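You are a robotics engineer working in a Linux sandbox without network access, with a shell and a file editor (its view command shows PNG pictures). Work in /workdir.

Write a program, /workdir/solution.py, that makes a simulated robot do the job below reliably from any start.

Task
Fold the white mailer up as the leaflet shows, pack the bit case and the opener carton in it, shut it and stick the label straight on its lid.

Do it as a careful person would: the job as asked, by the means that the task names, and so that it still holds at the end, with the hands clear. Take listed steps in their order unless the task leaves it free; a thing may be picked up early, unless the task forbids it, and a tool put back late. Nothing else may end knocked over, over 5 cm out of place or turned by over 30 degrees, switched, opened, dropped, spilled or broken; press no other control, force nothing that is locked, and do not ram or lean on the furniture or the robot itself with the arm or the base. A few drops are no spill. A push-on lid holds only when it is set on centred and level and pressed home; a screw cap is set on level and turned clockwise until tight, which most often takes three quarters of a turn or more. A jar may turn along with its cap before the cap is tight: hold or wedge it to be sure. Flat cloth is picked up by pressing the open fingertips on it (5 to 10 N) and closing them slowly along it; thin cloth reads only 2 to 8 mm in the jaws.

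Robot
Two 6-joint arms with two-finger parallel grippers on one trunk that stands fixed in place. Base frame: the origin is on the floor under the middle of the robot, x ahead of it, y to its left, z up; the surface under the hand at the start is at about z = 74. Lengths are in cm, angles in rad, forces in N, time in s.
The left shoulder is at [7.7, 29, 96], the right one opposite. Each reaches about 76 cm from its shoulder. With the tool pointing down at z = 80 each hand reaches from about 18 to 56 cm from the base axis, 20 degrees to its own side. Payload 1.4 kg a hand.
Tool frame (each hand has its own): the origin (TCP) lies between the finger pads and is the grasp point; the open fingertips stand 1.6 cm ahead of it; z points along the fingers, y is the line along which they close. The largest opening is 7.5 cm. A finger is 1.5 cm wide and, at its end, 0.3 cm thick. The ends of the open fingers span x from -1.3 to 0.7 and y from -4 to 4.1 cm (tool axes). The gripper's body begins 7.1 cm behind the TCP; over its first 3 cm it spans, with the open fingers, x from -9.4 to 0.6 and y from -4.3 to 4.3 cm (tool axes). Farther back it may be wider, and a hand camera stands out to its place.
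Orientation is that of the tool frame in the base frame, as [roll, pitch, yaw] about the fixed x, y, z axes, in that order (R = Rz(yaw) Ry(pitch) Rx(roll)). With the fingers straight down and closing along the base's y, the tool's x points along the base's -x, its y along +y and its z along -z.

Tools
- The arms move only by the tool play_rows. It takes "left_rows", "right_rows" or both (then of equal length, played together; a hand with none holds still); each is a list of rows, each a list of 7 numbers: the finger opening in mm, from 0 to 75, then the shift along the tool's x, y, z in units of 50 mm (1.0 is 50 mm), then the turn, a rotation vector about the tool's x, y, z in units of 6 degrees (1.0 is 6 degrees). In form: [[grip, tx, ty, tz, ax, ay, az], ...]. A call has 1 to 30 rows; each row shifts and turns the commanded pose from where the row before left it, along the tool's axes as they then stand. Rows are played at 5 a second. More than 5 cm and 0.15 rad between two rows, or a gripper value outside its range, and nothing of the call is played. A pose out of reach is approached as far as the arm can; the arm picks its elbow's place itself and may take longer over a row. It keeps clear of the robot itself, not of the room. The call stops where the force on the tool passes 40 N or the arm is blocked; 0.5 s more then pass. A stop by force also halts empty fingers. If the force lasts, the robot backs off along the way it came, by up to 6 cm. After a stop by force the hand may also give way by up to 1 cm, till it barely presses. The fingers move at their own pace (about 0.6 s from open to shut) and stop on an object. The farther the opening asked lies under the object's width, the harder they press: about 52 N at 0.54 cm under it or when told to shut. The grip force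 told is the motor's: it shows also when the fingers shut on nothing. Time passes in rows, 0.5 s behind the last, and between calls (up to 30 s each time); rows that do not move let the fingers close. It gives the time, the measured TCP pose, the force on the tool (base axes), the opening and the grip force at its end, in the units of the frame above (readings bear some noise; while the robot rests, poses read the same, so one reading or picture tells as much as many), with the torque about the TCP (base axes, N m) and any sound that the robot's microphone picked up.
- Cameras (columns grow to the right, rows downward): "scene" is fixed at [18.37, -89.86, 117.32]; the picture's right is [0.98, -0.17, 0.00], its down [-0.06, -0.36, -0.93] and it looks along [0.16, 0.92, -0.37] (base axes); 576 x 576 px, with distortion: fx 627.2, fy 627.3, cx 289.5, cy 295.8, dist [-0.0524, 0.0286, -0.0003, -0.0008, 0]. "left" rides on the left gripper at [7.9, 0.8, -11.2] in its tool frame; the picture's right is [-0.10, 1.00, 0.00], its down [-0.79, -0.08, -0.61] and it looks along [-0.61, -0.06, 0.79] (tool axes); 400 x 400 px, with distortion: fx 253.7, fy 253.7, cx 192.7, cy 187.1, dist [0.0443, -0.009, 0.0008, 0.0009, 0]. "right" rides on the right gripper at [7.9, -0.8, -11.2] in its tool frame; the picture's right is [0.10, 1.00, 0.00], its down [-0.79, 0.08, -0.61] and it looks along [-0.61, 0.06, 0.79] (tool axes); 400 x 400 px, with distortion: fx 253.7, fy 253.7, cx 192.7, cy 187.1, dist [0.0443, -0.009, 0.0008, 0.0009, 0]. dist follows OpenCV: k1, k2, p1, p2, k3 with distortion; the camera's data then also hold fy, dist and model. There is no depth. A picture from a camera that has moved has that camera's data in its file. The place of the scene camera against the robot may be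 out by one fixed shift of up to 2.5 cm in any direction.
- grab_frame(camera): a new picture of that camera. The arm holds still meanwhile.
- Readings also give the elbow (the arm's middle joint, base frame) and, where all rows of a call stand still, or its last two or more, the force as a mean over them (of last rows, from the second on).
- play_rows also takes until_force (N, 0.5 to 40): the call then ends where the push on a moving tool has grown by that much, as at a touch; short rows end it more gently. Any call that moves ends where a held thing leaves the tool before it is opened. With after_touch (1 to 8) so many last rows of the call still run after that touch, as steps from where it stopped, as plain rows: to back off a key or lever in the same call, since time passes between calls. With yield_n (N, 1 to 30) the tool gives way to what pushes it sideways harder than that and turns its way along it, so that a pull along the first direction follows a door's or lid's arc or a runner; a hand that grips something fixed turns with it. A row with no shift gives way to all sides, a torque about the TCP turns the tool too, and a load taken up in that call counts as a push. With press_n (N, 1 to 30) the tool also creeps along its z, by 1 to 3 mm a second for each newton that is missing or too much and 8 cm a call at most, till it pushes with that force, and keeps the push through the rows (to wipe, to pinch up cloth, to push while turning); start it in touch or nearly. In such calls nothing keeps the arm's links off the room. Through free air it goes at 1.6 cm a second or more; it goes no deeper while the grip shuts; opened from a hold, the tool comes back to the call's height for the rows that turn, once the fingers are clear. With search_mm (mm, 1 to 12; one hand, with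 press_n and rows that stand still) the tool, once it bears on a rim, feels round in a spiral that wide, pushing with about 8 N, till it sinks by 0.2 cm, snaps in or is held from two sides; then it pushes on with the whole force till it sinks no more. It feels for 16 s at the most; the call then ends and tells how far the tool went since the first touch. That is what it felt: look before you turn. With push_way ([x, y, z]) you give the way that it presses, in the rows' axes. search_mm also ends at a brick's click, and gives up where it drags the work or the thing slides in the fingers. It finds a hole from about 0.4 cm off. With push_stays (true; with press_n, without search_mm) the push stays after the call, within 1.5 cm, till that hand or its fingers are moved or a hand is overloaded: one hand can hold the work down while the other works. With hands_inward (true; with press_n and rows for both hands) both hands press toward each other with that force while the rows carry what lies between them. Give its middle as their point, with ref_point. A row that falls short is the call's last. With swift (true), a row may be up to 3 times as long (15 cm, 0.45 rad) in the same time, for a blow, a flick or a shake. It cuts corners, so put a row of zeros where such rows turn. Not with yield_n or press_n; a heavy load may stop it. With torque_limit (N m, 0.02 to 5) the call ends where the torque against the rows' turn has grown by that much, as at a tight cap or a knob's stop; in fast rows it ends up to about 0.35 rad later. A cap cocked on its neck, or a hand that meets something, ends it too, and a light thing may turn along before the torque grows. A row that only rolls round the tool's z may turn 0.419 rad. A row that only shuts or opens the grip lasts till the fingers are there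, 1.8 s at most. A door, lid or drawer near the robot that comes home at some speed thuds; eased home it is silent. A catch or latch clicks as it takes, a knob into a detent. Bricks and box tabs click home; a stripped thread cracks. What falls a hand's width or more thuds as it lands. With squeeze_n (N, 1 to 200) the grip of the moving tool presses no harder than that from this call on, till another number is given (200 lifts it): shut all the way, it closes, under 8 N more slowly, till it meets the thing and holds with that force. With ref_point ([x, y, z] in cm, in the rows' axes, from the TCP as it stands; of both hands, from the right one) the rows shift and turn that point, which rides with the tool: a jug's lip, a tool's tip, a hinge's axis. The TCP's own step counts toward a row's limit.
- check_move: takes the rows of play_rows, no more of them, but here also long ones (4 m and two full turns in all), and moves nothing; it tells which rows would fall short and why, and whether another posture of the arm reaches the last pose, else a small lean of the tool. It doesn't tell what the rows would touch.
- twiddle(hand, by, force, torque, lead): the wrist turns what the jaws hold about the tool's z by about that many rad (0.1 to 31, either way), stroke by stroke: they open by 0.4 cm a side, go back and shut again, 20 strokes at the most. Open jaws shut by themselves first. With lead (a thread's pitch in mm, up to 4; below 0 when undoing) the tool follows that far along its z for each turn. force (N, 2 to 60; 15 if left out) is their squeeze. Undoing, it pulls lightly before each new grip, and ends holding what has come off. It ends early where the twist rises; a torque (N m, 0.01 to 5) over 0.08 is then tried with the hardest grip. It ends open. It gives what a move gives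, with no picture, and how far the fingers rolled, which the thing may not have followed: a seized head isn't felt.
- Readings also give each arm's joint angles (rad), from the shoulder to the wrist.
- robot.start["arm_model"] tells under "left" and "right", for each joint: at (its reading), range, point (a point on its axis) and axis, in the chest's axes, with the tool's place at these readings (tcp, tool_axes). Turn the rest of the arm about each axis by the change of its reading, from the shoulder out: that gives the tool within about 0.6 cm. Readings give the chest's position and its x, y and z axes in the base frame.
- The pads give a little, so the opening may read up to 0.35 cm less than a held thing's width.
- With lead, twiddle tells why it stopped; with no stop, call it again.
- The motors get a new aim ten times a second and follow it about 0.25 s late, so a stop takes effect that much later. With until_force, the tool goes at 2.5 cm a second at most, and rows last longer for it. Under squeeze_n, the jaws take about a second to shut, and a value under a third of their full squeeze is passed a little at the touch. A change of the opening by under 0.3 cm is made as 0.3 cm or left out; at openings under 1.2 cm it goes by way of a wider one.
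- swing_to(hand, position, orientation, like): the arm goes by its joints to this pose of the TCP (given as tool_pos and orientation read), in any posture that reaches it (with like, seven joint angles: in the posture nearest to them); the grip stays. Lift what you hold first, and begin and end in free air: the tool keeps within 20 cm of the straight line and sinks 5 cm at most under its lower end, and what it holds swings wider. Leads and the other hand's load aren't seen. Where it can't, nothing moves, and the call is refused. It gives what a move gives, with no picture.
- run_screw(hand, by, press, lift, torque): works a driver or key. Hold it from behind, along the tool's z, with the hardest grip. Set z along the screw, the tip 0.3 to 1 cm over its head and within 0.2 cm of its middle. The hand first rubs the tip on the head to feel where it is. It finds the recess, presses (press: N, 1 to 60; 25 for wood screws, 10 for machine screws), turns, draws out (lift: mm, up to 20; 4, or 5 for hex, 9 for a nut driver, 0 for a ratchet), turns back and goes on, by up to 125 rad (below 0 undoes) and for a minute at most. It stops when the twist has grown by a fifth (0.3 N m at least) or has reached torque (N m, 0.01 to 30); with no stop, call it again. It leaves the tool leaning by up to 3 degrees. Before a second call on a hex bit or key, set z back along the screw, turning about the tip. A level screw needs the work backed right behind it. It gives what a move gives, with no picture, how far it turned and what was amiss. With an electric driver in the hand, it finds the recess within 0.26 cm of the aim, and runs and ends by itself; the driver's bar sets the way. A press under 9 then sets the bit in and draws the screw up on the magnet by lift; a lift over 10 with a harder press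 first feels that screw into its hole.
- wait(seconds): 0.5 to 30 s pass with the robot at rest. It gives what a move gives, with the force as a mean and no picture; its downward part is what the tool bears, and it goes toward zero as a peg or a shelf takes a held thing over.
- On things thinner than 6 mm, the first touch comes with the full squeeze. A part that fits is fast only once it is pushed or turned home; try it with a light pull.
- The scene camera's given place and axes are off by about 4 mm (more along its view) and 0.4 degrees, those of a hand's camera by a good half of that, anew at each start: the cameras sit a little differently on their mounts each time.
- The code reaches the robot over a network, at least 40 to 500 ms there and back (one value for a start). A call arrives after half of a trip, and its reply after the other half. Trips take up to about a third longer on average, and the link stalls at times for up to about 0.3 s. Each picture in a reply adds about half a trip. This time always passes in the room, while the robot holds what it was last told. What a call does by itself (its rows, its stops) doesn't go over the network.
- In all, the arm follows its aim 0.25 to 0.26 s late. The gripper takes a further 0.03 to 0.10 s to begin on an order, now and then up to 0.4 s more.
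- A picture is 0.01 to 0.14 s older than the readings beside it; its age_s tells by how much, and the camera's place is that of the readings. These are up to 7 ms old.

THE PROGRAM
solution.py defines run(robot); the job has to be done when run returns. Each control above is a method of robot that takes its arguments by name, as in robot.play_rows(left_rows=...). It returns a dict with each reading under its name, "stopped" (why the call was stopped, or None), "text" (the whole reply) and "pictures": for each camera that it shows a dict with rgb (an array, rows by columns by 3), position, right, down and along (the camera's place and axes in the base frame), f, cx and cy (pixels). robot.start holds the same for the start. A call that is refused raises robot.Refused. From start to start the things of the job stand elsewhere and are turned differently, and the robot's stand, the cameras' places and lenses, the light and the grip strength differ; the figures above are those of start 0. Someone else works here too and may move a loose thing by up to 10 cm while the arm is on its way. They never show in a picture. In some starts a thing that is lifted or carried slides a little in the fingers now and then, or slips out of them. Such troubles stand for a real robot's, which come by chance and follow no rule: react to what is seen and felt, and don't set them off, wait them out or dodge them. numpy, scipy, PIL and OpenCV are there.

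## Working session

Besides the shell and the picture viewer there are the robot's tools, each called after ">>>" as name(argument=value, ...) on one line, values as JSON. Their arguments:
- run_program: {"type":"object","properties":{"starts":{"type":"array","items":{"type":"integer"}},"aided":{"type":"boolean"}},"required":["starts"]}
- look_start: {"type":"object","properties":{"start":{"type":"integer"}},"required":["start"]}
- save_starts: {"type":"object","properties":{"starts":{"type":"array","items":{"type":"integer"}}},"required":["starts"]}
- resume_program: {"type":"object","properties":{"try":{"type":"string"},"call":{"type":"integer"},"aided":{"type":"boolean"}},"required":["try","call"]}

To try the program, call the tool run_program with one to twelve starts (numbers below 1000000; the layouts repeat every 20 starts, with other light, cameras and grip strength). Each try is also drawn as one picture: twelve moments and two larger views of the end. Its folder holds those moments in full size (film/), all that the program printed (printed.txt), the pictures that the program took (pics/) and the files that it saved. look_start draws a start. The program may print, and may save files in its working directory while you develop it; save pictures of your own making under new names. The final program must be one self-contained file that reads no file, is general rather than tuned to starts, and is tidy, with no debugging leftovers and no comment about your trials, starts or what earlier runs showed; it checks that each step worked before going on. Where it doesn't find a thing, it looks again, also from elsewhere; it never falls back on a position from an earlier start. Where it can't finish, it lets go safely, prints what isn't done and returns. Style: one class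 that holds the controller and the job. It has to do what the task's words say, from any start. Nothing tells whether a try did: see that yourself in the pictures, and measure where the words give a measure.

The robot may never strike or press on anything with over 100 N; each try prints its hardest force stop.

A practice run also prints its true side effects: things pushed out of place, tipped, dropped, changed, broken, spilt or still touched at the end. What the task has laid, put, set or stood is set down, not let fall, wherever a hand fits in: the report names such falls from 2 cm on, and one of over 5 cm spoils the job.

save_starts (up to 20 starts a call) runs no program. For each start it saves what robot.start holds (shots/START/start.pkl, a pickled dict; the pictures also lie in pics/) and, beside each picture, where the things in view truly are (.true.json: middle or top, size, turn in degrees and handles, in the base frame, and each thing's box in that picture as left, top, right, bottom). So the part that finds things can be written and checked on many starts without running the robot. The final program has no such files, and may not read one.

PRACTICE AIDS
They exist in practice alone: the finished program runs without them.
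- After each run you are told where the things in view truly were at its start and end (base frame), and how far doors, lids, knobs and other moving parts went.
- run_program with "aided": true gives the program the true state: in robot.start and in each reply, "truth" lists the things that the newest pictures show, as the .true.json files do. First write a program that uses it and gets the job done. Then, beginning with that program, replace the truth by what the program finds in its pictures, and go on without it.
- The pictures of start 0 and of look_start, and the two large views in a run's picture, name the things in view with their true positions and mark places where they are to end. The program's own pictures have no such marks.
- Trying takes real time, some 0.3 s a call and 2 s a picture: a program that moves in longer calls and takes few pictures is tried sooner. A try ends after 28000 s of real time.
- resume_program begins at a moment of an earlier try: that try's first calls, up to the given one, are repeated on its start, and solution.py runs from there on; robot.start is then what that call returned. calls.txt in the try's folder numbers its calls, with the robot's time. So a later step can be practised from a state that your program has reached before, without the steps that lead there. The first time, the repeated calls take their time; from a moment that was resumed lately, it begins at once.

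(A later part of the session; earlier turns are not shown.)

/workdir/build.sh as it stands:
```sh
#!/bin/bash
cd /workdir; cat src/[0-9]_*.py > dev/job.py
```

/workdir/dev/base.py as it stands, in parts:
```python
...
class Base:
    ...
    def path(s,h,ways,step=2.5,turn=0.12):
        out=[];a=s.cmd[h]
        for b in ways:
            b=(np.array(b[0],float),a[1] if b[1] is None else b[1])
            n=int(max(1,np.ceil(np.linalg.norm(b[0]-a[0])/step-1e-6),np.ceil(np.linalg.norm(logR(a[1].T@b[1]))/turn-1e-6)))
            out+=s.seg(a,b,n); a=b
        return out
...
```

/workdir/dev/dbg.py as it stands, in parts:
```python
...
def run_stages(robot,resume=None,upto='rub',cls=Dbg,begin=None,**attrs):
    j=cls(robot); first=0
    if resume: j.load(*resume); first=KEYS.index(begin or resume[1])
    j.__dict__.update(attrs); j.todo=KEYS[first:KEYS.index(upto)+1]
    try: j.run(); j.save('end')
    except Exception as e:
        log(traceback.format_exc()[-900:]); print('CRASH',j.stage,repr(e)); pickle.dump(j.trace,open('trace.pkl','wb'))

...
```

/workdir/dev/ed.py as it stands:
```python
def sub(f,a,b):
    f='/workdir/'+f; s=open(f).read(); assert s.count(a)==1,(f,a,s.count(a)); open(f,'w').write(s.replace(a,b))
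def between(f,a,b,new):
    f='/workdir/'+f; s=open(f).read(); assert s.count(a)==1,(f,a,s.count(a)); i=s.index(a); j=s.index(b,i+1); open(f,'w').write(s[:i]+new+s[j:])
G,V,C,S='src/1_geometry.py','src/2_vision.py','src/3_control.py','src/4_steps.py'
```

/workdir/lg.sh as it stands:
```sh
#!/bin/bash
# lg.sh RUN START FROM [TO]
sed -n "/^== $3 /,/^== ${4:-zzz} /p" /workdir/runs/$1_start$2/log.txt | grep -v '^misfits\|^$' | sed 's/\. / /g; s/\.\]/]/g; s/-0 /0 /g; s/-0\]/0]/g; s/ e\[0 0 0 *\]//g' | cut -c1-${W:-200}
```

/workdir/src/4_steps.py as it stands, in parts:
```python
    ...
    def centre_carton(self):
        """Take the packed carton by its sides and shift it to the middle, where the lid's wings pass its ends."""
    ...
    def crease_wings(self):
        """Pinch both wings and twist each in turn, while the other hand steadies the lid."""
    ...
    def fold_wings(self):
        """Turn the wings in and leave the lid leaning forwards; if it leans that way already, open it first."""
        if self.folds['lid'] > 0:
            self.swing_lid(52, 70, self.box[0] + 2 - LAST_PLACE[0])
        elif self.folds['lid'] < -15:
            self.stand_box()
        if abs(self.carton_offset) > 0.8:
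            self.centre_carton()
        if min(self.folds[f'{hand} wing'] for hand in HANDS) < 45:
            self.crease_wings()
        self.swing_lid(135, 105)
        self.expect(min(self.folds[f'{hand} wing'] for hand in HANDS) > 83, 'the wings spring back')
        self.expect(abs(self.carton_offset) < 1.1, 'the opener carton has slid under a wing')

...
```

```bash
cd /workdir && for d in runs/138_start*; do echo "## ${d##*/}"; grep -h '^!!!!\|^LABEL\|thud\|passed its limit\|has grown' $d/log.txt | cut -c1-220 | head -8; done
```

```text
## 138_start132
LABEL [-0.1 -2.   6.4] -0.7 3
LABEL [-0.1 -2.   6.4] -0.7 3
## 138_start133
LABEL [ 0.1 -1.5  6.4] -0.4 3
LABEL [ 0.1 -1.5  6.4] -0.4 3
## 138_start134
LABEL [-0.3 -1.8  6.4] 0.4 3
LABEL [-0.4 -1.8  6.4] 0.4 3
## 138_start135
LABEL [ 0.3 -1.9  6.4] -0.1 3
LABEL [ 0.3 -1.9  6.4] -0.1 3
## 138_start136
LABEL [ 0.2 -1.7  6.4] -1.0 3
LABEL [ 0.2 -1.7  6.4] -1.0 3
## 138_start137
256 [368] seat_tabs:1580 L[3. 9. 1.4] e[0. 0. 0.] F[-3 1 23] o0.85  !! stopped in row 1 (left hand): the force on the tool passed its limit at 42 N (the readings are from after the stop); the commanded pose is now the me
LABEL [ 0.3 -2.   6.4] -0.5 3
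LABEL [ 0.3 -2.   6.4] -0.5 3
## 138_start138
LABEL [ 0.4 -1.9  6.4] -0.8 3
LABEL [ 0.4 -1.9  6.4] -0.8 3
## 138_start139
!!!! FAIL fold the wings the opener carton has slid under a wing ['fold_wings:1780']
LABEL [ 0.3 -1.6  6.4] 1.0 3
LABEL [ 0.3 -1.6  6.4] 1.0 3
## 138_start141
!!!! FAIL pack the bit case the bit case slipped from the fingers ['pack:1685']
LABEL [-0.1 -1.6  6.4] -0.8 3
LABEL [-0.1 -1.6  6.4] -0.8 3
## 138_start147
LABEL [-0.2 -1.8  6.4] -1.5 3
LABEL [-0.2 -1.8  6.4] -1.5 3
## 138_start148
!!!! FAIL make room the bit case has moved ['clear_table:1280', 'pick:1231', 'check:1225']
LABEL [-0.2 -1.7  6.4] -0.6 3
LABEL [-0.2 -1.7  6.4] -0.6 3
## 138_start160
LABEL [ 0.2 -1.8  6.4] -1.0 3
LABEL [ 0.2 -1.8  6.4] -1.0 3
```

View /workdir/runs/138_start139/film.png

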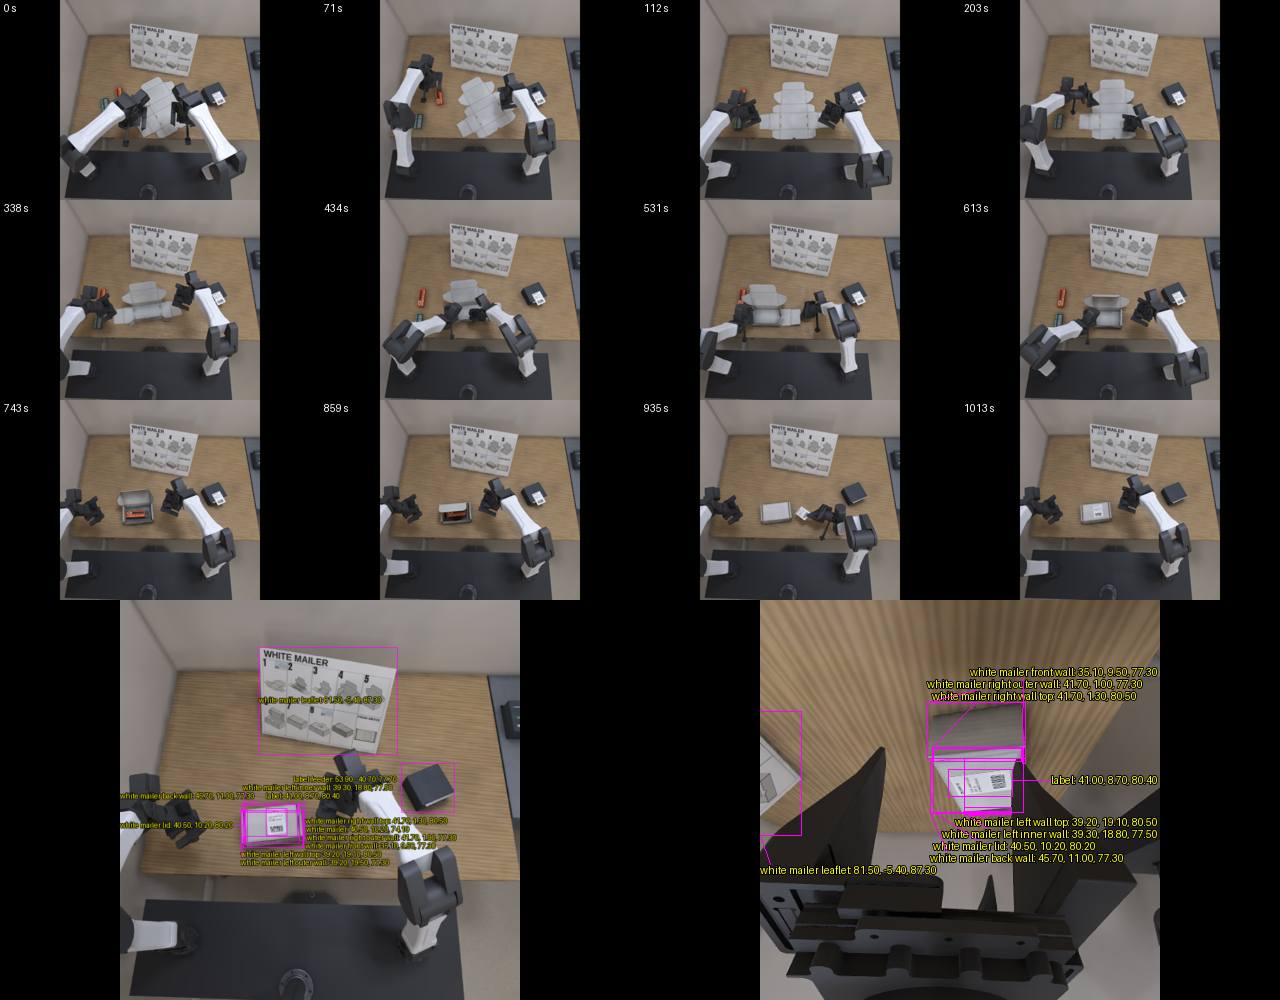

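```bash
cd /workdir && W=200 ./lg.sh 138 141 case carton | head -40; echo; W=170 ./lg.sh 138 139 carton shut | grep -v "swing_lid.*L\[" | cut -c1-200 | head -60; for s in 132 133 134 135 136 137 138 139 141 147 148 160; do ./lg.sh 138 $s front left | grep -h 'fold_front_wall:1469\|LOOK fold_front' | cut -c1-130 | tr '\n' ' '; echo; done
```

```text
== case call 367
368 [588] stand_box:1665 R[-0.9 -21 15 ] e[0.1 0 0 ] F[-2 1 0] o7.49 | box[-0.1 0  -0.1]
369 [589] hold_by_side:1637 L[-1.2 9 3.3] e[-0.2 0 -0.3] F[1 -1 -4] o0.88 | box[-0.2  0.1 -0.1]t1
370 [591] hold_by_side:1639 L[-1.1 9 2.9] e[-0.1 0 -0.1] F[-5 3 15] o0.88 | box[ 0.2  0.1 0 ]
371 [592] stand_box:1670 L[-1 9 3.1] e[0 0 0.1] F[-2 0 0] o0.88 
372 [593] stand_box:1671 L[-1.1 9 3 ] e[-0.1 0 0 ] F[1 -1 -1] o3.46 | Ltop 78
373 [595] stand_box:1672 L[-1.2 9.1 10.7] e[-0.2 0.1 -0.3] F[1 0 -2] o3.46 
374 [598] stand_box:1673 L[-1 21 15] F[-4 -1 -1] o7.46 R[-1 -21.1 15 ] e[0 -0.1 0 ] F[-5 -1 -2] o7.49 
377 LOOK stand_box:1674 [39.2 9.1 6.8] w0.04 241/330 ERR [0 0 -0.1] 
378 [601] pack:1681 R[-3.1 -36.1 17.9] e[-0.1 -0.1 -0.1] F[3 -1 1] o7.49 | box[0  0   0.2]
379 [603] pick:1228 L[1.5 27.9 11.6] e[0.1 -0.2 0 ] F[-5 1 0] o7.46 
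found bit case [34.1 38.9 -1.4] error [-0.29, -0.15] -0.1 pictures 1
381 [606] pick:1230 L[-1.8 30.3 3.3] e[-0.3 0 0.1] F[0 0 2] o7.46 
383 [609] pick:1232 L[-1.5 30.4 0.7] e[0 0.1 0 ] F[0 0 1] o7.46 
385 [612] pick:1234 L[-1.5 30.3 0.6] e[0 0.1 -0.1] F[0 0 -1] o4.76 
386 [613] pick:1236 L[-1.6 30.2 3.5] e[0 0 -0.2] F[2 0 -4] o4.76 
387 [617] pack:1685 L[-1.9 20.2 9.5] F[-1 0 -2] o3.18  !! stopped in row 17 (left hand): the held thing left the tool; the commanded pose is now the measured one stopped in row 17 (left hand): the hel
388 [618] pack:1685 
!!!! FAIL pack the bit case the bit case slipped from the fingers ['pack:1685']
390 [619] back_out:1063 L[-1.9 20.2 9.5] F[1 0 1] o0.03 
391 [621] back_out:1068 L[-2 22.1 16.1] e[0 0.1 -0.2] F[-1 0 -2] o0.03 
392 [622] back_out:1063 R[-3.2 -36.2 17.9] F[1 -1 0] o7.49 
393 [624] review:1966 L[-1.1 21 15 ] e[-0.1 0 0 ] F[4 -1 1] o7.46 R[-1.1 -20.8 15.1] e[-0.1 0.2 0.1] F[-1 0 1] o7.49 
396 LOOK review:1967 [39.3 9.1 6.8] w0.04 243/325 ERR [0.1 0 -0.2] 
397 [626] stand_box:1665 L[-1.1 21.1 15 ] e[-0.1 0.1 0 ] F[-1 0 -1] o7.46 R[-1.1 -21 15 ] e[-0.1 0 0 ] F[1 0 0] o7.49 
400 LOOK stand_box:1667 [39.3 9 6.8] w0.03 236/331 ERR [0.1 -0.1 -0.1] 
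401 [629] pack:1681 R[-2.9 -36.3 18 ] e[0.1 -0.3 0 ] F[2 -1 -2] o7.49 
402 [632] pick:1228 L[-0.6 17.4 11.7] e[0.2 -0.2 0.1] F[-5 1 0] o7.46 
found bit case [ 35.1  29.9 -77.5] error [-0.12, -0.08] -0.1 pictures 1
404 [635] pick:1230 L[-1.7 21.3 3.4] e[0 0 0.2] F[0 0 1] o7.46 
406 [638] pick:1232 L[-1.7 21.5 0.7] e[0 0.2 0 ] F[0 0 2] o7.46 
408 [641] pick:1234 L[-1.6 21.5 0.6] e[0 0.2 -0.1] F[0 0 0] o4.76 
409 [642] pick:1236 L[-1.6 21.5 3.5] e[0 0.2 -0.2] F[0 -1 -3] o4.76 
410 [646] pack:1685 L[0.3 -0.2 9.6] e[0 0.1 -0.1] F[-4 3 -1] o4.76 | b[ 0.3 -0.4 10  -0.4]
412 [648] set_down:1258 L[0.5 0.5 4 ] e[0 0.1 0 ] F[0 -1 1] o4.76 | b[ 0.4  0.2  4.3 -0.4]
413 [651] set_down:1260 L[0.4 0.5 0.9] e[-0.1 0.1 0.1] F[-4 2 3] o4.76 | lid -27 b[ 0.3  0.3  1.3 -0.4]
414 [652] set_down:1262 L[0.4 0.5 0.8] e[0 0.1 0.1] F[-3 2 1] o5.77 
415 [654] set_down:1264 L[0.5 0.5 9.7] e[0.1 0.1 -0.3] F[-2 1 -2] o5.77 | tuck 59
417 [656] pack:1690 L[-0.6 18.7 10.1] e[0 0.3 0.1] F[1 -1 0] o5.77 
== carton call 417

== carton call 358
359 [666] stand_box:1665 L[-1 21 14.9] e[0 0 -0.1] F[3 0 1] o7.49 R[-1.2 -20.9 15.1] e[-0.2 0.1 0.1] F[-1 -1 0] o7.46 
362 LOOK stand_box:1667 [39 9.2 7.1] lid-27 tuck65 w0.04 290/387 ERR [0 -0.1 0.5] tuck+5
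363 [670] pack:1681 R[-3 -36.1 18 ] e[0 -0.1 0 ] F[-3 2 -2] o7.46 
364 [672] pick:1228 L[15.5 23.2 12.1] e[0 -0.1 0.1] F[-8 2 -1] o7.49 
found opener carton [50.5 35.2  0 ] error [-0.33, -0.1] 0.4 pictures 1
366 [676] pick:1230 L[14.6 24.5 3.3] e[-0.1 0.1 0.1] F[0 0 2] o7.49 
368 [680] pick:1232 L[14.6 24.4 0.7] e[0 -0.1 0 ] F[0 -1 2] o7.49 
370 [684] pick:1234 L[14.7 24.3 0.6] e[0 -0.1 -0.1] F[-1 1 3] o4.11 
371 [685] pick:1236 L[14.5 24.4 3.3] e[-0.2 0 -0.4] F[0 0 -2] o4.11 
372 [692] pack:1685 L[0.4 -0.4 9.7] e[0.1 -0.2 0 ] F[-3 4 -1] o4.11 | o[ 0.4 -0.2 10.1  0.1]
374 [694] set_down:1258 L[0.3 -0.5 5.9] e[0.1 -0.1 0.1] F[1 0 2] o4.11 | o[ 0.4 -0.2  6.2 -0.9]
375 [697] set_down:1260 L[0.3 -0.6 2.8] e[0.1 -0.1 0.2] F[0 1 2] o4.11 | o[ 0.4 -0.3  3.1 -0.9]
376 [699] set_down:1262 L[0.4 -0.5 2.8] e[0.2 -0.1 0.2] F[-1 1 1] o5.12 
377 [700] set_down:1264 L[0.3 -0.5 9.9] e[0.1 -0.1 -0.1] F[0 0 -3] o5.12 
379 [703] pack:1690 L[-0.6 17.5 10 ] e[0.2 -0.1 0 ] F[4 -2 -1] o5.12 
== wings call 379
380 [705] stand_box:1665 L[-1 21 15] F[4 1 1] o7.49 R[-1.2 -20.9 15.1] e[-0.2 0.1 0.1] F[-4 -1 0] o7.46 
383 LOOK stand_box:1667 [39 9.2 7 ] w0.09 293/382 off-0.3 ERR [0 -0.1 0.5] tuck+6
384 [710] crease_wings:1724 L[8 11.8 11.6] e[0 0.1 0.2] F[2 1 0] o7.49 R[8.2 -11.7 11.5] e[0.1 0 0.2] F[1 -1 1] o7.46 
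385 [712] crease_wings:1726 L[7.8 9.7 11.5] e[-0.1 0 0.1] F[4 0 -2] o7.49 R[7.9 -9.6 11.3] e[0.1 0 -0.2] F[4 0 -2] o7.46 
386 [714] crease_wings:1727 L[7.7 9.6 11.7] e[-0.1 0 0.2] F[-1 2 0] o0.21 R[8.1 -9.7 11.4] e[0.2 0 -0.1] F[0 0 0] o0.21 | Lwing 34 Rwing 35 b[-0.4 -0.1  1.2 -1.3] o[-0.2 
387 [719] crease_wings:1729 L[7.6 6.8 12.1] e[0.1 -0.5 0.3] F[-5 2 2] o0.21 R[7.9 -9.5 11.6] e[0.1 0 0 ] F[4 1 -2] o0.21 | Lwing 120 Rwing 38 box[ 0.2  0.1 -1.6]
388 [723] crease_wings:1730 | box[ 0.2  0.1 -1.6]t1
389 [727] crease_wings:1731 L[7.8 9.5 11.9] e[0.2 0.1 0.3] F[-2 0 3] o0.21 R[7.8 -7.3 12 ] e[0.3 0 0.2] F[-4 -6 -2] o0.21 | Lwing 46 Rwing 118 b[-0.4 -1.3  1.4 -1.9] o[ 0
390 [731] crease_wings:1733 | box[ 0.3 0  -1.5]t1
391 [734] crease_wings:1734 L[7.5 8.7 12.2] e[0.2 -0.2 0.4] F[-2 3 2] o0.21 R[7.7 -9.1 11.9] e[0.4 -0.2 0.1] F[3 3 -2] o0.21 | lid -25 Lwing 65 Rwing 64 box[ 0.4 0  -1.2]
392 [736] crease_wings:1736 L[7.5 8.8 12.1] e[0.1 -0.1 0.3] F[2 0 -1] o3.02 R[7.5 -9 11.7] e[0.1 -0.1 -0.1] F[2 1 0] o3.02 
393 [738] crease_wings:1737 L[2.3 14.6 15.1] e[0 0 0.2] F[-4 0 0] o3.02 R[2.3 -14.6 15 ] e[0.1 -0.1 0 ] F[-3 -1 1] o3.02 
394 [741] crease_wings:1739 L[-0.9 20.9 14.9] e[0.1 -0.1 -0.1] F[0 1 0] o7.46 R[-1 -20.9 15.1] e[0 0.1 0.1] F[-4 -1 -1] o7.49 
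397 LOOK crease_wings:1740 [39.4 9 6.6] tuck70 w0.10 255/351 off1.9 ERR [0 -0.1 0.1] tuck+10
406 [763] swing_lid:1760 
412 LOOK swing_lid:1766 [39.1 9.5 8.5] tuck60 Rwing98 w0.11 267/354 off2.1 ERR [0 -0.1 0.2] back+4
!!!! FAIL fold the wings the opener carton has slid under a wing ['fold_wings:1780']
414 [774] back_out:1063 L[0 20.4 15 ] e[-0.1 0 0 ] F[0 0 0] o7.46 | box[0   0.1 -0.2]
415 [775] back_out:1063 R[-1.4 -21.4 15.1] F[2 0 -2] o7.46 
416 [777] review:1966 L[-1 21 15] F[3 0 1] o7.46 R[-1.1 -21 15.1] e[-0.1 0 0.1] F[-4 -1 0] o7.46 
419 LOOK review:1967 [39.2 9.6 8.5] w0.10 272/363 off2.1 ERR [0.1 0 0.2] back+4 Rwing+5
428 [798] swing_lid:1760 
434 LOOK swing_lid:1766 [39 10.1 7.5] lid0 tuck54 w0.11 290/391 off1.8 ERR [-0.2 0 0.3] 
435 [809] centre_carton:1703 R[-2.9 -36.1 18.1] e[0.1 -0.1 0.1] F[-2 1 -2] o7.46 | box[ 0.2 0  -0.3]
436 [812] centre_carton:1704 L[0.1 -0.1 8.3] e[-0.2 0.2 0.1] F[-4 2 0] o6.58 | lid -10
438 [816] centre_carton:1709 L[0.2 0.7 3 ] e[0.3 0 0.1] F[0 0 2] o6.58 
439 [819] centre_carton:1710 L[0.2 0.6 2.9] e[0.2 -0.1 0 ] F[-3 2 1] o4.13 | box[ 0.4 0  -1 ]
440 [821] centre_carton:1711 L[0.5 -1.2 2.8] e[0.2 0 0.1] F[1 1 3] o4.13 | o[0  0.1 3.1 2.2] box[ 0.6  0  -2.1]
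441 [822] centre_carton:1712 L[0.5 -1.1 2.8] e[0.2 0 0 ] F[0 1 3] o5.12 
442 [826] centre_carton:1713 L[-3.9 14.1 12.8] e[0.1 0.1 -0.2] F[-1 0 -1] o5.12 | lid -3 tuck 50
443 [828] centre_carton:1714 L[-1 21.1 14.9] e[0 0.1 -0.1] F[-1 -2 -1] o7.49 R[-1.2 -20.9 15.1] e[-0.2 0.1 0.1] F[-4 -1 -1] o7.46 
446 LOOK centre_carton:1715 [39.6 10.2 5.7] tuck50 w0.10 287/390 off0.2 ERR [0 0 0.3] 
455 [850] swing_lid:1760 
461 LOOK swing_lid:1766 [39.8 10.2 6 ] lid22 w0.12 224/332 off0.5 ERR [-0.1 -0.2 0.1] lid+7
== shut call 461
151 [255] fold_front_wall:1469 R[-2 -3.9 2 ] e[-0.9 -0.4 -0.6] F[-12 -1 27] o0.0 | front 148 Lfe -27 Rfe -27 159 LOOK fold_front_wall:1478 [40.1 5 10.8] back89 w0.02 449/514 ERR [0 0.1 -0.3]  
186 [289] fold_front_wall:1469 R[-2.1 -3.9 2.1] e[-1 -0.4 -0.5] F[-9 0 26] o0.0 | front 148 Lfe -27 Rfe -27 194 LOOK fold_front_wall:1478 [41.3 5.1 8.9] back89 w0.02 440/482 ERR [0 0 0.2]  
189 [292] fold_front_wall:1469 R[-2.2 -3.9 2 ] e[-1.1 -0.4 -0.6] F[-13 -1 27] o0.0 | front 148 Lfe -28 Rfe -28 197 LOOK fold_front_wall:1478 [40.4 4.9 11.9] w0.02 480/528 ERR [0.1 0.1 0 ]  
175 [256] fold_front_wall:1469 R[-1.9 -3.8 2.1] e[-0.9 -0.3 -0.5] F[-9 1 27] o0.0 | front 148 Lfe -27 Rfe -27 183 LOOK fold_front_wall:1478 [41 3.3 8.5] w0.02 455/528 ERR [0.1 0 -0.1]  
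205 [284] fold_front_wall:1469 R[-1.8 -3.8 2.1] e[-0.8 -0.3 -0.5] F[-12 -2 25] o0.0 | front 150 Lfe -37 Rfe -37 213 LOOK fold_front_wall:1478 [40.7 4.4 9.8] back86 Lfe-42 Rfe-42 w0.02 427/478 ERR [0.1 -0.1 -0.2]  
191 [261] fold_front_wall:1469 R[-2.6 -4 1.9] e[-1.6 -0.5 -0.8] F[-11 -3 27] o0.0 | front 146 Lfe -23 Rfe -23 199 LOOK fold_front_wall:1478 [41.2 4.3 9.6] w0.02 478/527 ERR [0 0.1 0.4]  
184 [279] fold_front_wall:1469 R[-2 -3.7 2.1] e[-0.9 -0.2 -0.5] F[-11 1 27] o0.0 | front 148 Lfe -28 Rfe -28 192 LOOK fold_front_wall:1478 [39.1 3.7 10.5] back88 w0.02 451/518 ERR [0 0.1 0.3]  
181 [320] fold_front_wall:1469 R[-1.8 -3.6 2.1] e[-0.7 -0.1 -0.5] F[-10 -1 27] o0.0 | front 149 Lfe -31 Rfe -31 189 LOOK fold_front_wall:1478 [41.4 3.5 9.2] back90 Rbe-43 w0.02 493/545 ERR [0.1 -0.1 0.5]  
215 [325] fold_front_wall:1469 R[-1.8 -3.6 2.1] e[-0.7 -0.1 -0.5] F[-11 -2 27] o0.0 | front 148 Lfe -29 Rfe -29 223 LOOK fold_front_wall:1478 [40.4 3.9 10.6] w0.02 464/500 ERR [0 0.2 0 ]  
190 [297] fold_front_wall:1469 R[-2.2 -3.9 2 ] e[-1.2 -0.4 -0.7] F[-11 -4 27] o0.0 | front 147 Lfe -25 Rfe -25 198 LOOK fold_front_wall:1478 [40.7 4.2 8.9] w0.02 444/496 ERR [0 0 0.3]  
207 [362] fold_front_wall:1469 R[-2.5 -4.3 1.9] e[-1.4 -0.8 -0.7] F[-13 1 27] o0.0 | front 147 Lfe -26 Rfe -26 215 LOOK fold_front_wall:1478 [42 3.8 9 ] back89 Lfe-41 w0.02 474/501 ERR [0 0 0.1]  
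184 [255] fold_front_wall:1469 R[-2.1 -4 2.1] e[-1 -0.5 -0.6] F[-8 -1 26] o0.0 | front 148 Lfe -29 Rfe -29 192 LOOK fold_front_wall:1478 [40.8 3.9 9.1] w0.02 432/483 ERR [0.1 -0.1 0.1]  
```

```bash
cd /workdir && for s in 132 133 134 135 136 137 138 139 141 147 148 160; do echo -n "$s: "; ./lg.sh 138 $s wings shut | grep -o 'LOOK [a-z_]*\|off-\?[0-9.]*\| o\[[^]]*\]' | tr '\n' ' ' | cut -c1-260; echo; done; W=330 ./lg.sh 138 139 wings shut | sed -n 6,11p
```

```text
132: LOOK stand_box off0.3  o[ 0.1 0   3.1 -1.2]  o[ 0.3 0   3.7 -1.8]  o[ 0.3  0.2  3.1 -2.7] LOOK crease_wings off0.3 LOOK swing_lid off0.2 

133: LOOK stand_box off-0.3  o[ 0.4 -0.4  3.6 -0.7]  o[ 0.2 -0.2  3.1  0.1] LOOK crease_wings off-0.4 LOOK swing_lid off-0.4 

134: LOOK stand_box off-0.4  o[ 0.1 -0.4  3.1 -0.1]  o[ 0.4 -0.5  3.8 -0.4]  o[ 0.1 -0.4  3.1  0.8] LOOK crease_wings off-0.5 LOOK swing_lid off-0.3 

135: LOOK stand_box off-0.3  o[-0.1 -0.3  3.2 -1 ]  o[ 0.2 -0.2  3.7 -1.2]  o[-0.1 -0.3  3.1  0.1] LOOK crease_wings off-0.3 LOOK swing_lid off-0.2 

136: LOOK stand_box off-0.4  o[-0.1  0   3.1 -4 ]  o[0  -0.1  3.4 -3.1]  o[ 0.2 -0.1  3.9 -4 ]  o[ 0   0   3.1 -4.1] LOOK crease_wings off-0.1 LOOK swing_lid off0.0 

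137: LOOK stand_box off-0.5  o[ 0.4 -0.5  3.5 0 ]  o[ 0.2 -0.4  3.1 -0.2] LOOK crease_wings off-0.4 LOOK swing_lid off-0.2 

138: LOOK stand_box off-0.1  o[ 0.3 -0.1  3.7 -0.3]  o[ 0.6 -0.1  4.2 0 ]  o[ 0.4 -0.1  3.1 -0.6] LOOK crease_wings off-0.0 LOOK swing_lid off0.4 

139: LOOK stand_box off-0.3  o[-0.2 -0.5  3.1 -2.3]  o[ 0   2   3.2 -1.9] LOOK crease_wings off1.9 LOOK swing_lid off2.1 LOOK review off2.1  o[-0.4  1.8  3.1 -0.6] LOOK swing_lid off1.8  o[0  0.1 3.1 2.2] LOOK centre_carton off0.2 LOOK swing_lid off0.5 

141: LOOK stand_box off-0.4  o[ 0.2 -0.5  3.5 -0.3]  o[ 0.5 -0.5  4   0.2]  o[ 0.2 -0.5  3.1  0 ] LOOK crease_wings off-0.6 LOOK swing_lid off-0.5 

147: LOOK stand_box off-0.3  o[-0.3 -0.2  3.1 -0.9]  o[-0.2 -0.3  3.4 -1.7]  o[-0.1 -0.3  3.7 -1.7]  o[-0.2 -0.2  3.1 -1.4] LOOK crease_wings off-0.2 LOOK swing_lid off0.0 

148: LOOK stand_box off-0.8  o[-0.3 -0.5  3.1  0.2]  o[-0.2 -0.5  3.5  0 ]  o[ 0.1 -0.4  4.1 -0.1]  o[-0.2 -0.5  3.1  0 ] LOOK crease_wings off-0.5 LOOK swing_lid off-0.5 

160: LOOK stand_box off-0.5  o[ 0  -0.4  3.1  1.2]  o[ 0.2 -0.5  3.6  0.9]  o[ 0.5 -0.5  4.3  0.8]  o[ 0.2 -0.4  3.1  0.9] LOOK crease_wings off-0.6 LOOK swing_lid off-0.3 

386 [714] crease_wings:1727 L[7.7 9.6 11.7] e[-0.1 0 0.2] F[-1 2 0] o0.21 R[8.1 -9.7 11.4] e[0.2 0 -0.1] F[0 0 0] o0.21 | Lwing 34 Rwing 35 b[-0.4 -0.1  1.2 -1.3] o[-0.2 -0.5  3.1 -2.3] box[0  -0.2 -0.1]
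387 [719] crease_wings:1729 L[7.6 6.8 12.1] e[0.1 -0.5 0.3] F[-5 2 2] o0.21 R[7.9 -9.5 11.6] e[0.1 0 0 ] F[4 1 -2] o0.21 | Lwing 120 Rwing 38 box[ 0.2  0.1 -1.6]
388 [723] crease_wings:1730 | box[ 0.2  0.1 -1.6]t1
389 [727] crease_wings:1731 L[7.8 9.5 11.9] e[0.2 0.1 0.3] F[-2 0 3] o0.21 R[7.8 -7.3 12 ] e[0.3 0 0.2] F[-4 -6 -2] o0.21 | Lwing 46 Rwing 118 b[-0.4 -1.3  1.4 -1.9] o[ 0   2   3.2 -1.9] box[ 0.3 0  -1.5]t1
390 [731] crease_wings:1733 | box[ 0.3 0  -1.5]t1
391 [734] crease_wings:1734 L[7.5 8.7 12.2] e[0.2 -0.2 0.4] F[-2 3 2] o0.21 R[7.7 -9.1 11.9] e[0.4 -0.2 0.1] F[3 3 -2] o0.21 | lid -25 Lwing 65 Rwing 64 box[ 0.4 0  -1.2]t1
```

```bash
cd /workdir/dev && python3 - <<'E'
from ed import *
sub(S,'''        if abs(self.carton_offset) > 0.8:
            self.centre_carton()
        if min(self.folds[f'{hand} wing'] for hand in HANDS) < 45:
            self.crease_wings()
''','''        if min(self.folds[f'{hand} wing'] for hand in HANDS) < 45:
            self.crease_wings()
        if abs(self.carton_offset) > 0.8:
            self.centre_carton()
''')
E
cd /workdir && ./build.sh && cat > solution.py <<'E'
import sys; sys.path.insert(0,'/workdir/dev')
from dbg import *
def run(robot): run_stages(robot,resume=('138_start139','wings'),upto='shut')
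E
```

```text
(no output)
```

>>> resume_program(try="138_start139", call=379, aided=true)

```text
start 139: the program ran to its end; ended at 838 s after 63 calls; force stops 0; side effects: none; picture: runs/139_start139/film.png
truly, at the start (base frame, cm): white mailer middle [40.9, -11.5, 74.1], turned -59.0 degrees; bit case middle [45.6, 32.0, 74.9], turned 14.0 degrees; white mailer inside top [41.2, -11.3, 74.3], turned -59.0 degrees; opener carton middle [52.5, 23.3, 74.9], turned -169.0 degrees; label middle [50.0, -42.5, 81.5], turned -65.0 degrees; white mailer left inner wall middle [30.8, 5.1, 74.1], turned to 0.0 degrees (shut 90.0, open 0.0); white mailer left wall top middle [32.6, 2.2, 74.1], turned to 0.0 degrees (shut 90.0, open 0.0); white mailer front wall middle [33.6, -15.9, 74.1], turned to 0.0 degrees (shut 90.0, open 0.0); white mailer left outer wall middle [34.4, -0.8, 74.1], turned to -0.0 degrees (shut 90.0, open 0.0); white mailer left front ear middle [27.8, -6.2, 74.1], turned to -0.0 degrees (shut 90.0, open 0.0); white mailer left back ear middle [42.2, 2.6, 74.1], turned to 0.0 degrees (shut 90.0, open 0.0); white mailer right front ear middle [39.6, -25.6, 74.1], turned to -0.0 degrees (shut 90.0, open 0.0); white mailer right outer wall middle [47.4, -22.2, 74.1], turned to -0.0 degrees (shut 90.0, open 0.0); white mailer left lid wing middle [49.9, 6.3, 74.1], turned to 0.0 degrees (shut 90.0, open 0.0); white mailer back wall middle [48.2, -7.0, 74.1], turned to -0.0 degrees (shut 90.0, open 0.0); white mailer right wall top middle [49.2, -25.2, 74.1], turned to 0.0 degrees (shut 90.0, open 0.0)
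truly, at the end (base frame, cm): white mailer middle [39.6, 10.7, 74.1], turned -77.0 degrees; label middle [50.0, -42.5, 81.5], turned -65.0 degrees; white mailer left wall top middle [37.6, 19.4, 80.5], turned to 78.5 degrees (shut 90.0, open 0.0); white mailer right wall top middle [41.6, 1.9, 80.5], turned to 80.7 degrees (shut 90.0, open 0.0); white mailer left outer wall middle [37.5, 19.8, 77.3], turned to 89.7 degrees (shut 90.0, open 0.0); white mailer left inner wall middle [37.7, 19.1, 77.5], turned to 100.7 degrees (shut 90.0, open 0.0); white mailer right outer wall middle [41.7, 1.5, 77.3], turned to 89.6 degrees (shut 90.0, open 0.0); white mailer right inner wall middle [41.6, 2.2, 77.5], turned to 98.6 degrees (shut 90.0, open 0.0); white mailer lid middle [39.7, 10.7, 80.2], turned to 91.4 degrees (shut 90.0, open 0.0); white mailer front wall middle [34.3, 9.4, 77.3], turned to 89.2 degrees (shut 90.0, open 0.0); white mailer back wall middle [44.8, 11.8, 77.3], turned to 91.2 degrees (shut 90.0, open 0.0); label feeder middle [53.9, -40.7, 77.7], turned -65.0 degrees; white mailer leaflet middle [81.5, -5.4, 87.3], turned -101.0 degrees
truly, parts that move: white mailer left inner wall turns from 90 (shut) to 0 (open) degrees: 0 at the start, 0 to 119.5 on the way, 100.7 at the end; white mailer left wall top turns from 90 (shut) to 0 (open) degrees: 0 at the start, 0 to 83.3 on the way, 78.5 at the end; white mailer front wall turns from 90 (shut) to 0 (open) degrees: 0 at the start, 0 to 158.7 on the way, 89.2 at the end; white mailer left outer wall turns from 90 (shut) to 0 (open) degrees: -0 at the start, -0 to 90.4 on the way, 89.7 at the end; white mailer left front ear turns from 90 (shut) to 0 (open) degrees: -0 at the start, -70.6 to 139.5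 on the way, 89.5 at the end; white mailer left back ear turns from 90 (shut) to 0 (open) degrees: 0 at the start, -77.5 to 150.6 on the way, 89.5 at the end; white mailer right front ear turns from 90 (shut) to 0 (open) degrees: -0 at the start, -70.6 to 145.3 on the way, 89.5 at the end; white mailer right outer wall turns from 90 (shut) to 0 (open) degrees: -0 at the start, -0.2 to 90.4 on the way, 89.6 at the end
```

```bash
cd /workdir && W=220 ./lg.sh 139 139 wings | grep -v "swing_lid.*L\[\|lower_lid" | head -50
```

```text
== wings call 379
380 [705] stand_box:1665 L[-1 20.9 15 ] e[0 -0.1 0 ] F[3 -1 0] o7.49 R[-1.1 -20.9 15.2] e[-0.1 0.1 0.2] F[-4 -1 0] o7.46 
383 LOOK stand_box:1667 [39 9.2 7 ] w0.09 283/383 off-0.3 ERR [0 -0.1 0.4] tuck+6
384 [711] crease_wings:1724 L[8 11.8 11.6] e[0 0 0.3] F[1 1 2] o7.49 R[8.2 -11.7 11.6] e[0.1 0.1 0.2] F[1 0 2] o7.46 
385 [712] crease_wings:1726 L[7.8 9.7 11.5] e[-0.1 0.1 0 ] F[4 1 -2] o7.49 R[8 -9.6 11.3] e[0.1 0 -0.1] F[3 0 -4] o7.46 
386 [714] crease_wings:1727 L[7.8 9.7 11.6] e[0 0.1 0.1] F[0 1 -1] o0.21 R[8.1 -9.6 11.4] e[0.2 0 0 ] F[4 1 -2] o0.21 | Lwing 35 Rwing 35 b[-0.7 0   1.2 -1.9] o[-0.3 -0.4  3.1 -2.9] box[ 0.2  0  -0.4]
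387 [719] crease_wings:1729 L[7.5 7 12 ] e[0.1 -0.3 0.2] F[-4 2 0] o0.21 R[8 -9.5 11.6] e[0.2 0.1 0 ] F[4 1 -1] o0.21 | Lwing 119 Rwing 39 box[ 0.2  0.3 -1.1]
388 [723] crease_wings:1730 
389 [727] crease_wings:1731 L[7.8 9.5 11.8] e[0.1 0.1 0.2] F[-1 0 3] o0.21 R[7.7 -7.1 11.9] e[0.3 0.1 0.2] F[-4 -6 1] o0.21 | lid -26 Lwing 46 Rwing 118 b[-0.6 -1   1.3 -2.2] o[-0.2  1.9  3.2 -4.2] box[ 0.3  0.1 -1.2]
390 [731] crease_wings:1733 
391 [734] crease_wings:1734 L[7.5 8.8 12.1] e[0.2 -0.1 0.3] F[0 1 3] o0.21 R[7.7 -9 11.9] e[0.4 -0.1 0.2] F[2 2 -1] o0.21 | Lwing 65 Rwing 65 box[ 0.5  0.1 -1.1]
392 [736] crease_wings:1736 L[7.5 8.9 12 ] e[0.1 0 0.2] F[3 0 -1] o3.02 R[7.6 -9 11.7] e[0.2 -0.1 0 ] F[2 0 0] o3.02 
393 [738] crease_wings:1737 L[2.3 14.7 15.2] e[0 0.1 0.2] F[-2 -1 1] o3.02 R[2.3 -14.7 15 ] e[0 -0.1 0 ] F[0 0 2] o3.02 
394 [741] crease_wings:1739 L[-0.9 20.9 15 ] e[0.1 -0.1 0 ] F[3 2 1] o7.46 R[-0.9 -20.9 15.1] e[0.1 0.1 0.1] F[-2 0 0] o7.49 
397 LOOK crease_wings:1740 [39.5 9.1 6.8] Rwing65 w0.10 263/352 off1.9 ERR [-0.1 -0.1 0.3] tuck+8
398 [745] centre_carton:1703 R[-2.9 -36.2 18 ] e[0.1 -0.2 0 ] F[4 -1 0] o7.49 | box[ 0.1  0.1 -0.3]
399 [748] centre_carton:1704 L[0 -0.1 8.2] e[-0.3 0.1 0 ] F[-4 2 0] o6.55 
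401 [752] centre_carton:1709 L[0 0.7 2.9] e[0 -0.1 0.1] F[-2 0 1] o6.55 
402 [755] centre_carton:1710 L[0 0.6 2.9] e[0 -0.1 0 ] F[-1 0 -1] o4.13 
403 [758] centre_carton:1711 L[0.2 -1.3 2.9] e[-0.1 -0.1 0.1] F[1 0 2] o4.13 | o[0.2 0.1 3.1 0.1]
404 [759] centre_carton:1712 L[0.2 -1.2 2.8] e[-0.1 0 0.1] F[-2 2 1] o5.12 
405 [762] centre_carton:1713 L[-3.9 14 12.9] e[0.1 0 -0.1] F[-1 0 -1] o5.12 
406 [764] centre_carton:1714 L[-1 20.8 14.9] e[0 -0.2 -0.1] F[-2 -1 -2] o7.49 R[-1.3 -20.9 15.1] e[-0.3 0.1 0.1] F[-5 -1 -1] o7.49 
409 LOOK centre_carton:1715 [39.6 9.2 6.8] tuck72 w0.09 263/354 off0.2 ERR [0 0 0.3] tuck+12
418 [786] swing_lid:1760 
424 LOOK swing_lid:1766 [39.3 10.6 11.3] tuck56 Lwing92 w0.10 233/330 off0.6 ERR [-0.1 -0.3 0 ] Lwing-7
== shut call 424
436 [824] shut:1811 L[-3.3 1.9 6.3] e[-1 0.7 -0.7] F[-1 1 13] o0.0 | lid 91 tuck 88
437 [830] shut:1812 
438 [834] shut:1814 L[0 1.6 12.2] e[-1 0.4 -0.8] F[-4 0 0] o0.0 
439 [837] shut:1816 L[-2.1 21.3 14.8] e[-1.1 0.3 -0.2] F[4 0 1] o7.49 R[-0.3 -20.8 15.9] e[0.7 0.2 0.9] F[-5 -1 -1] o7.46 
442 LOOK shut:1817 [39.5 10.8 12.7] w0.07 272/381 ERR [0.1 -0.1 0.3] Lwing-8 Rwing-4
== end call 442
```

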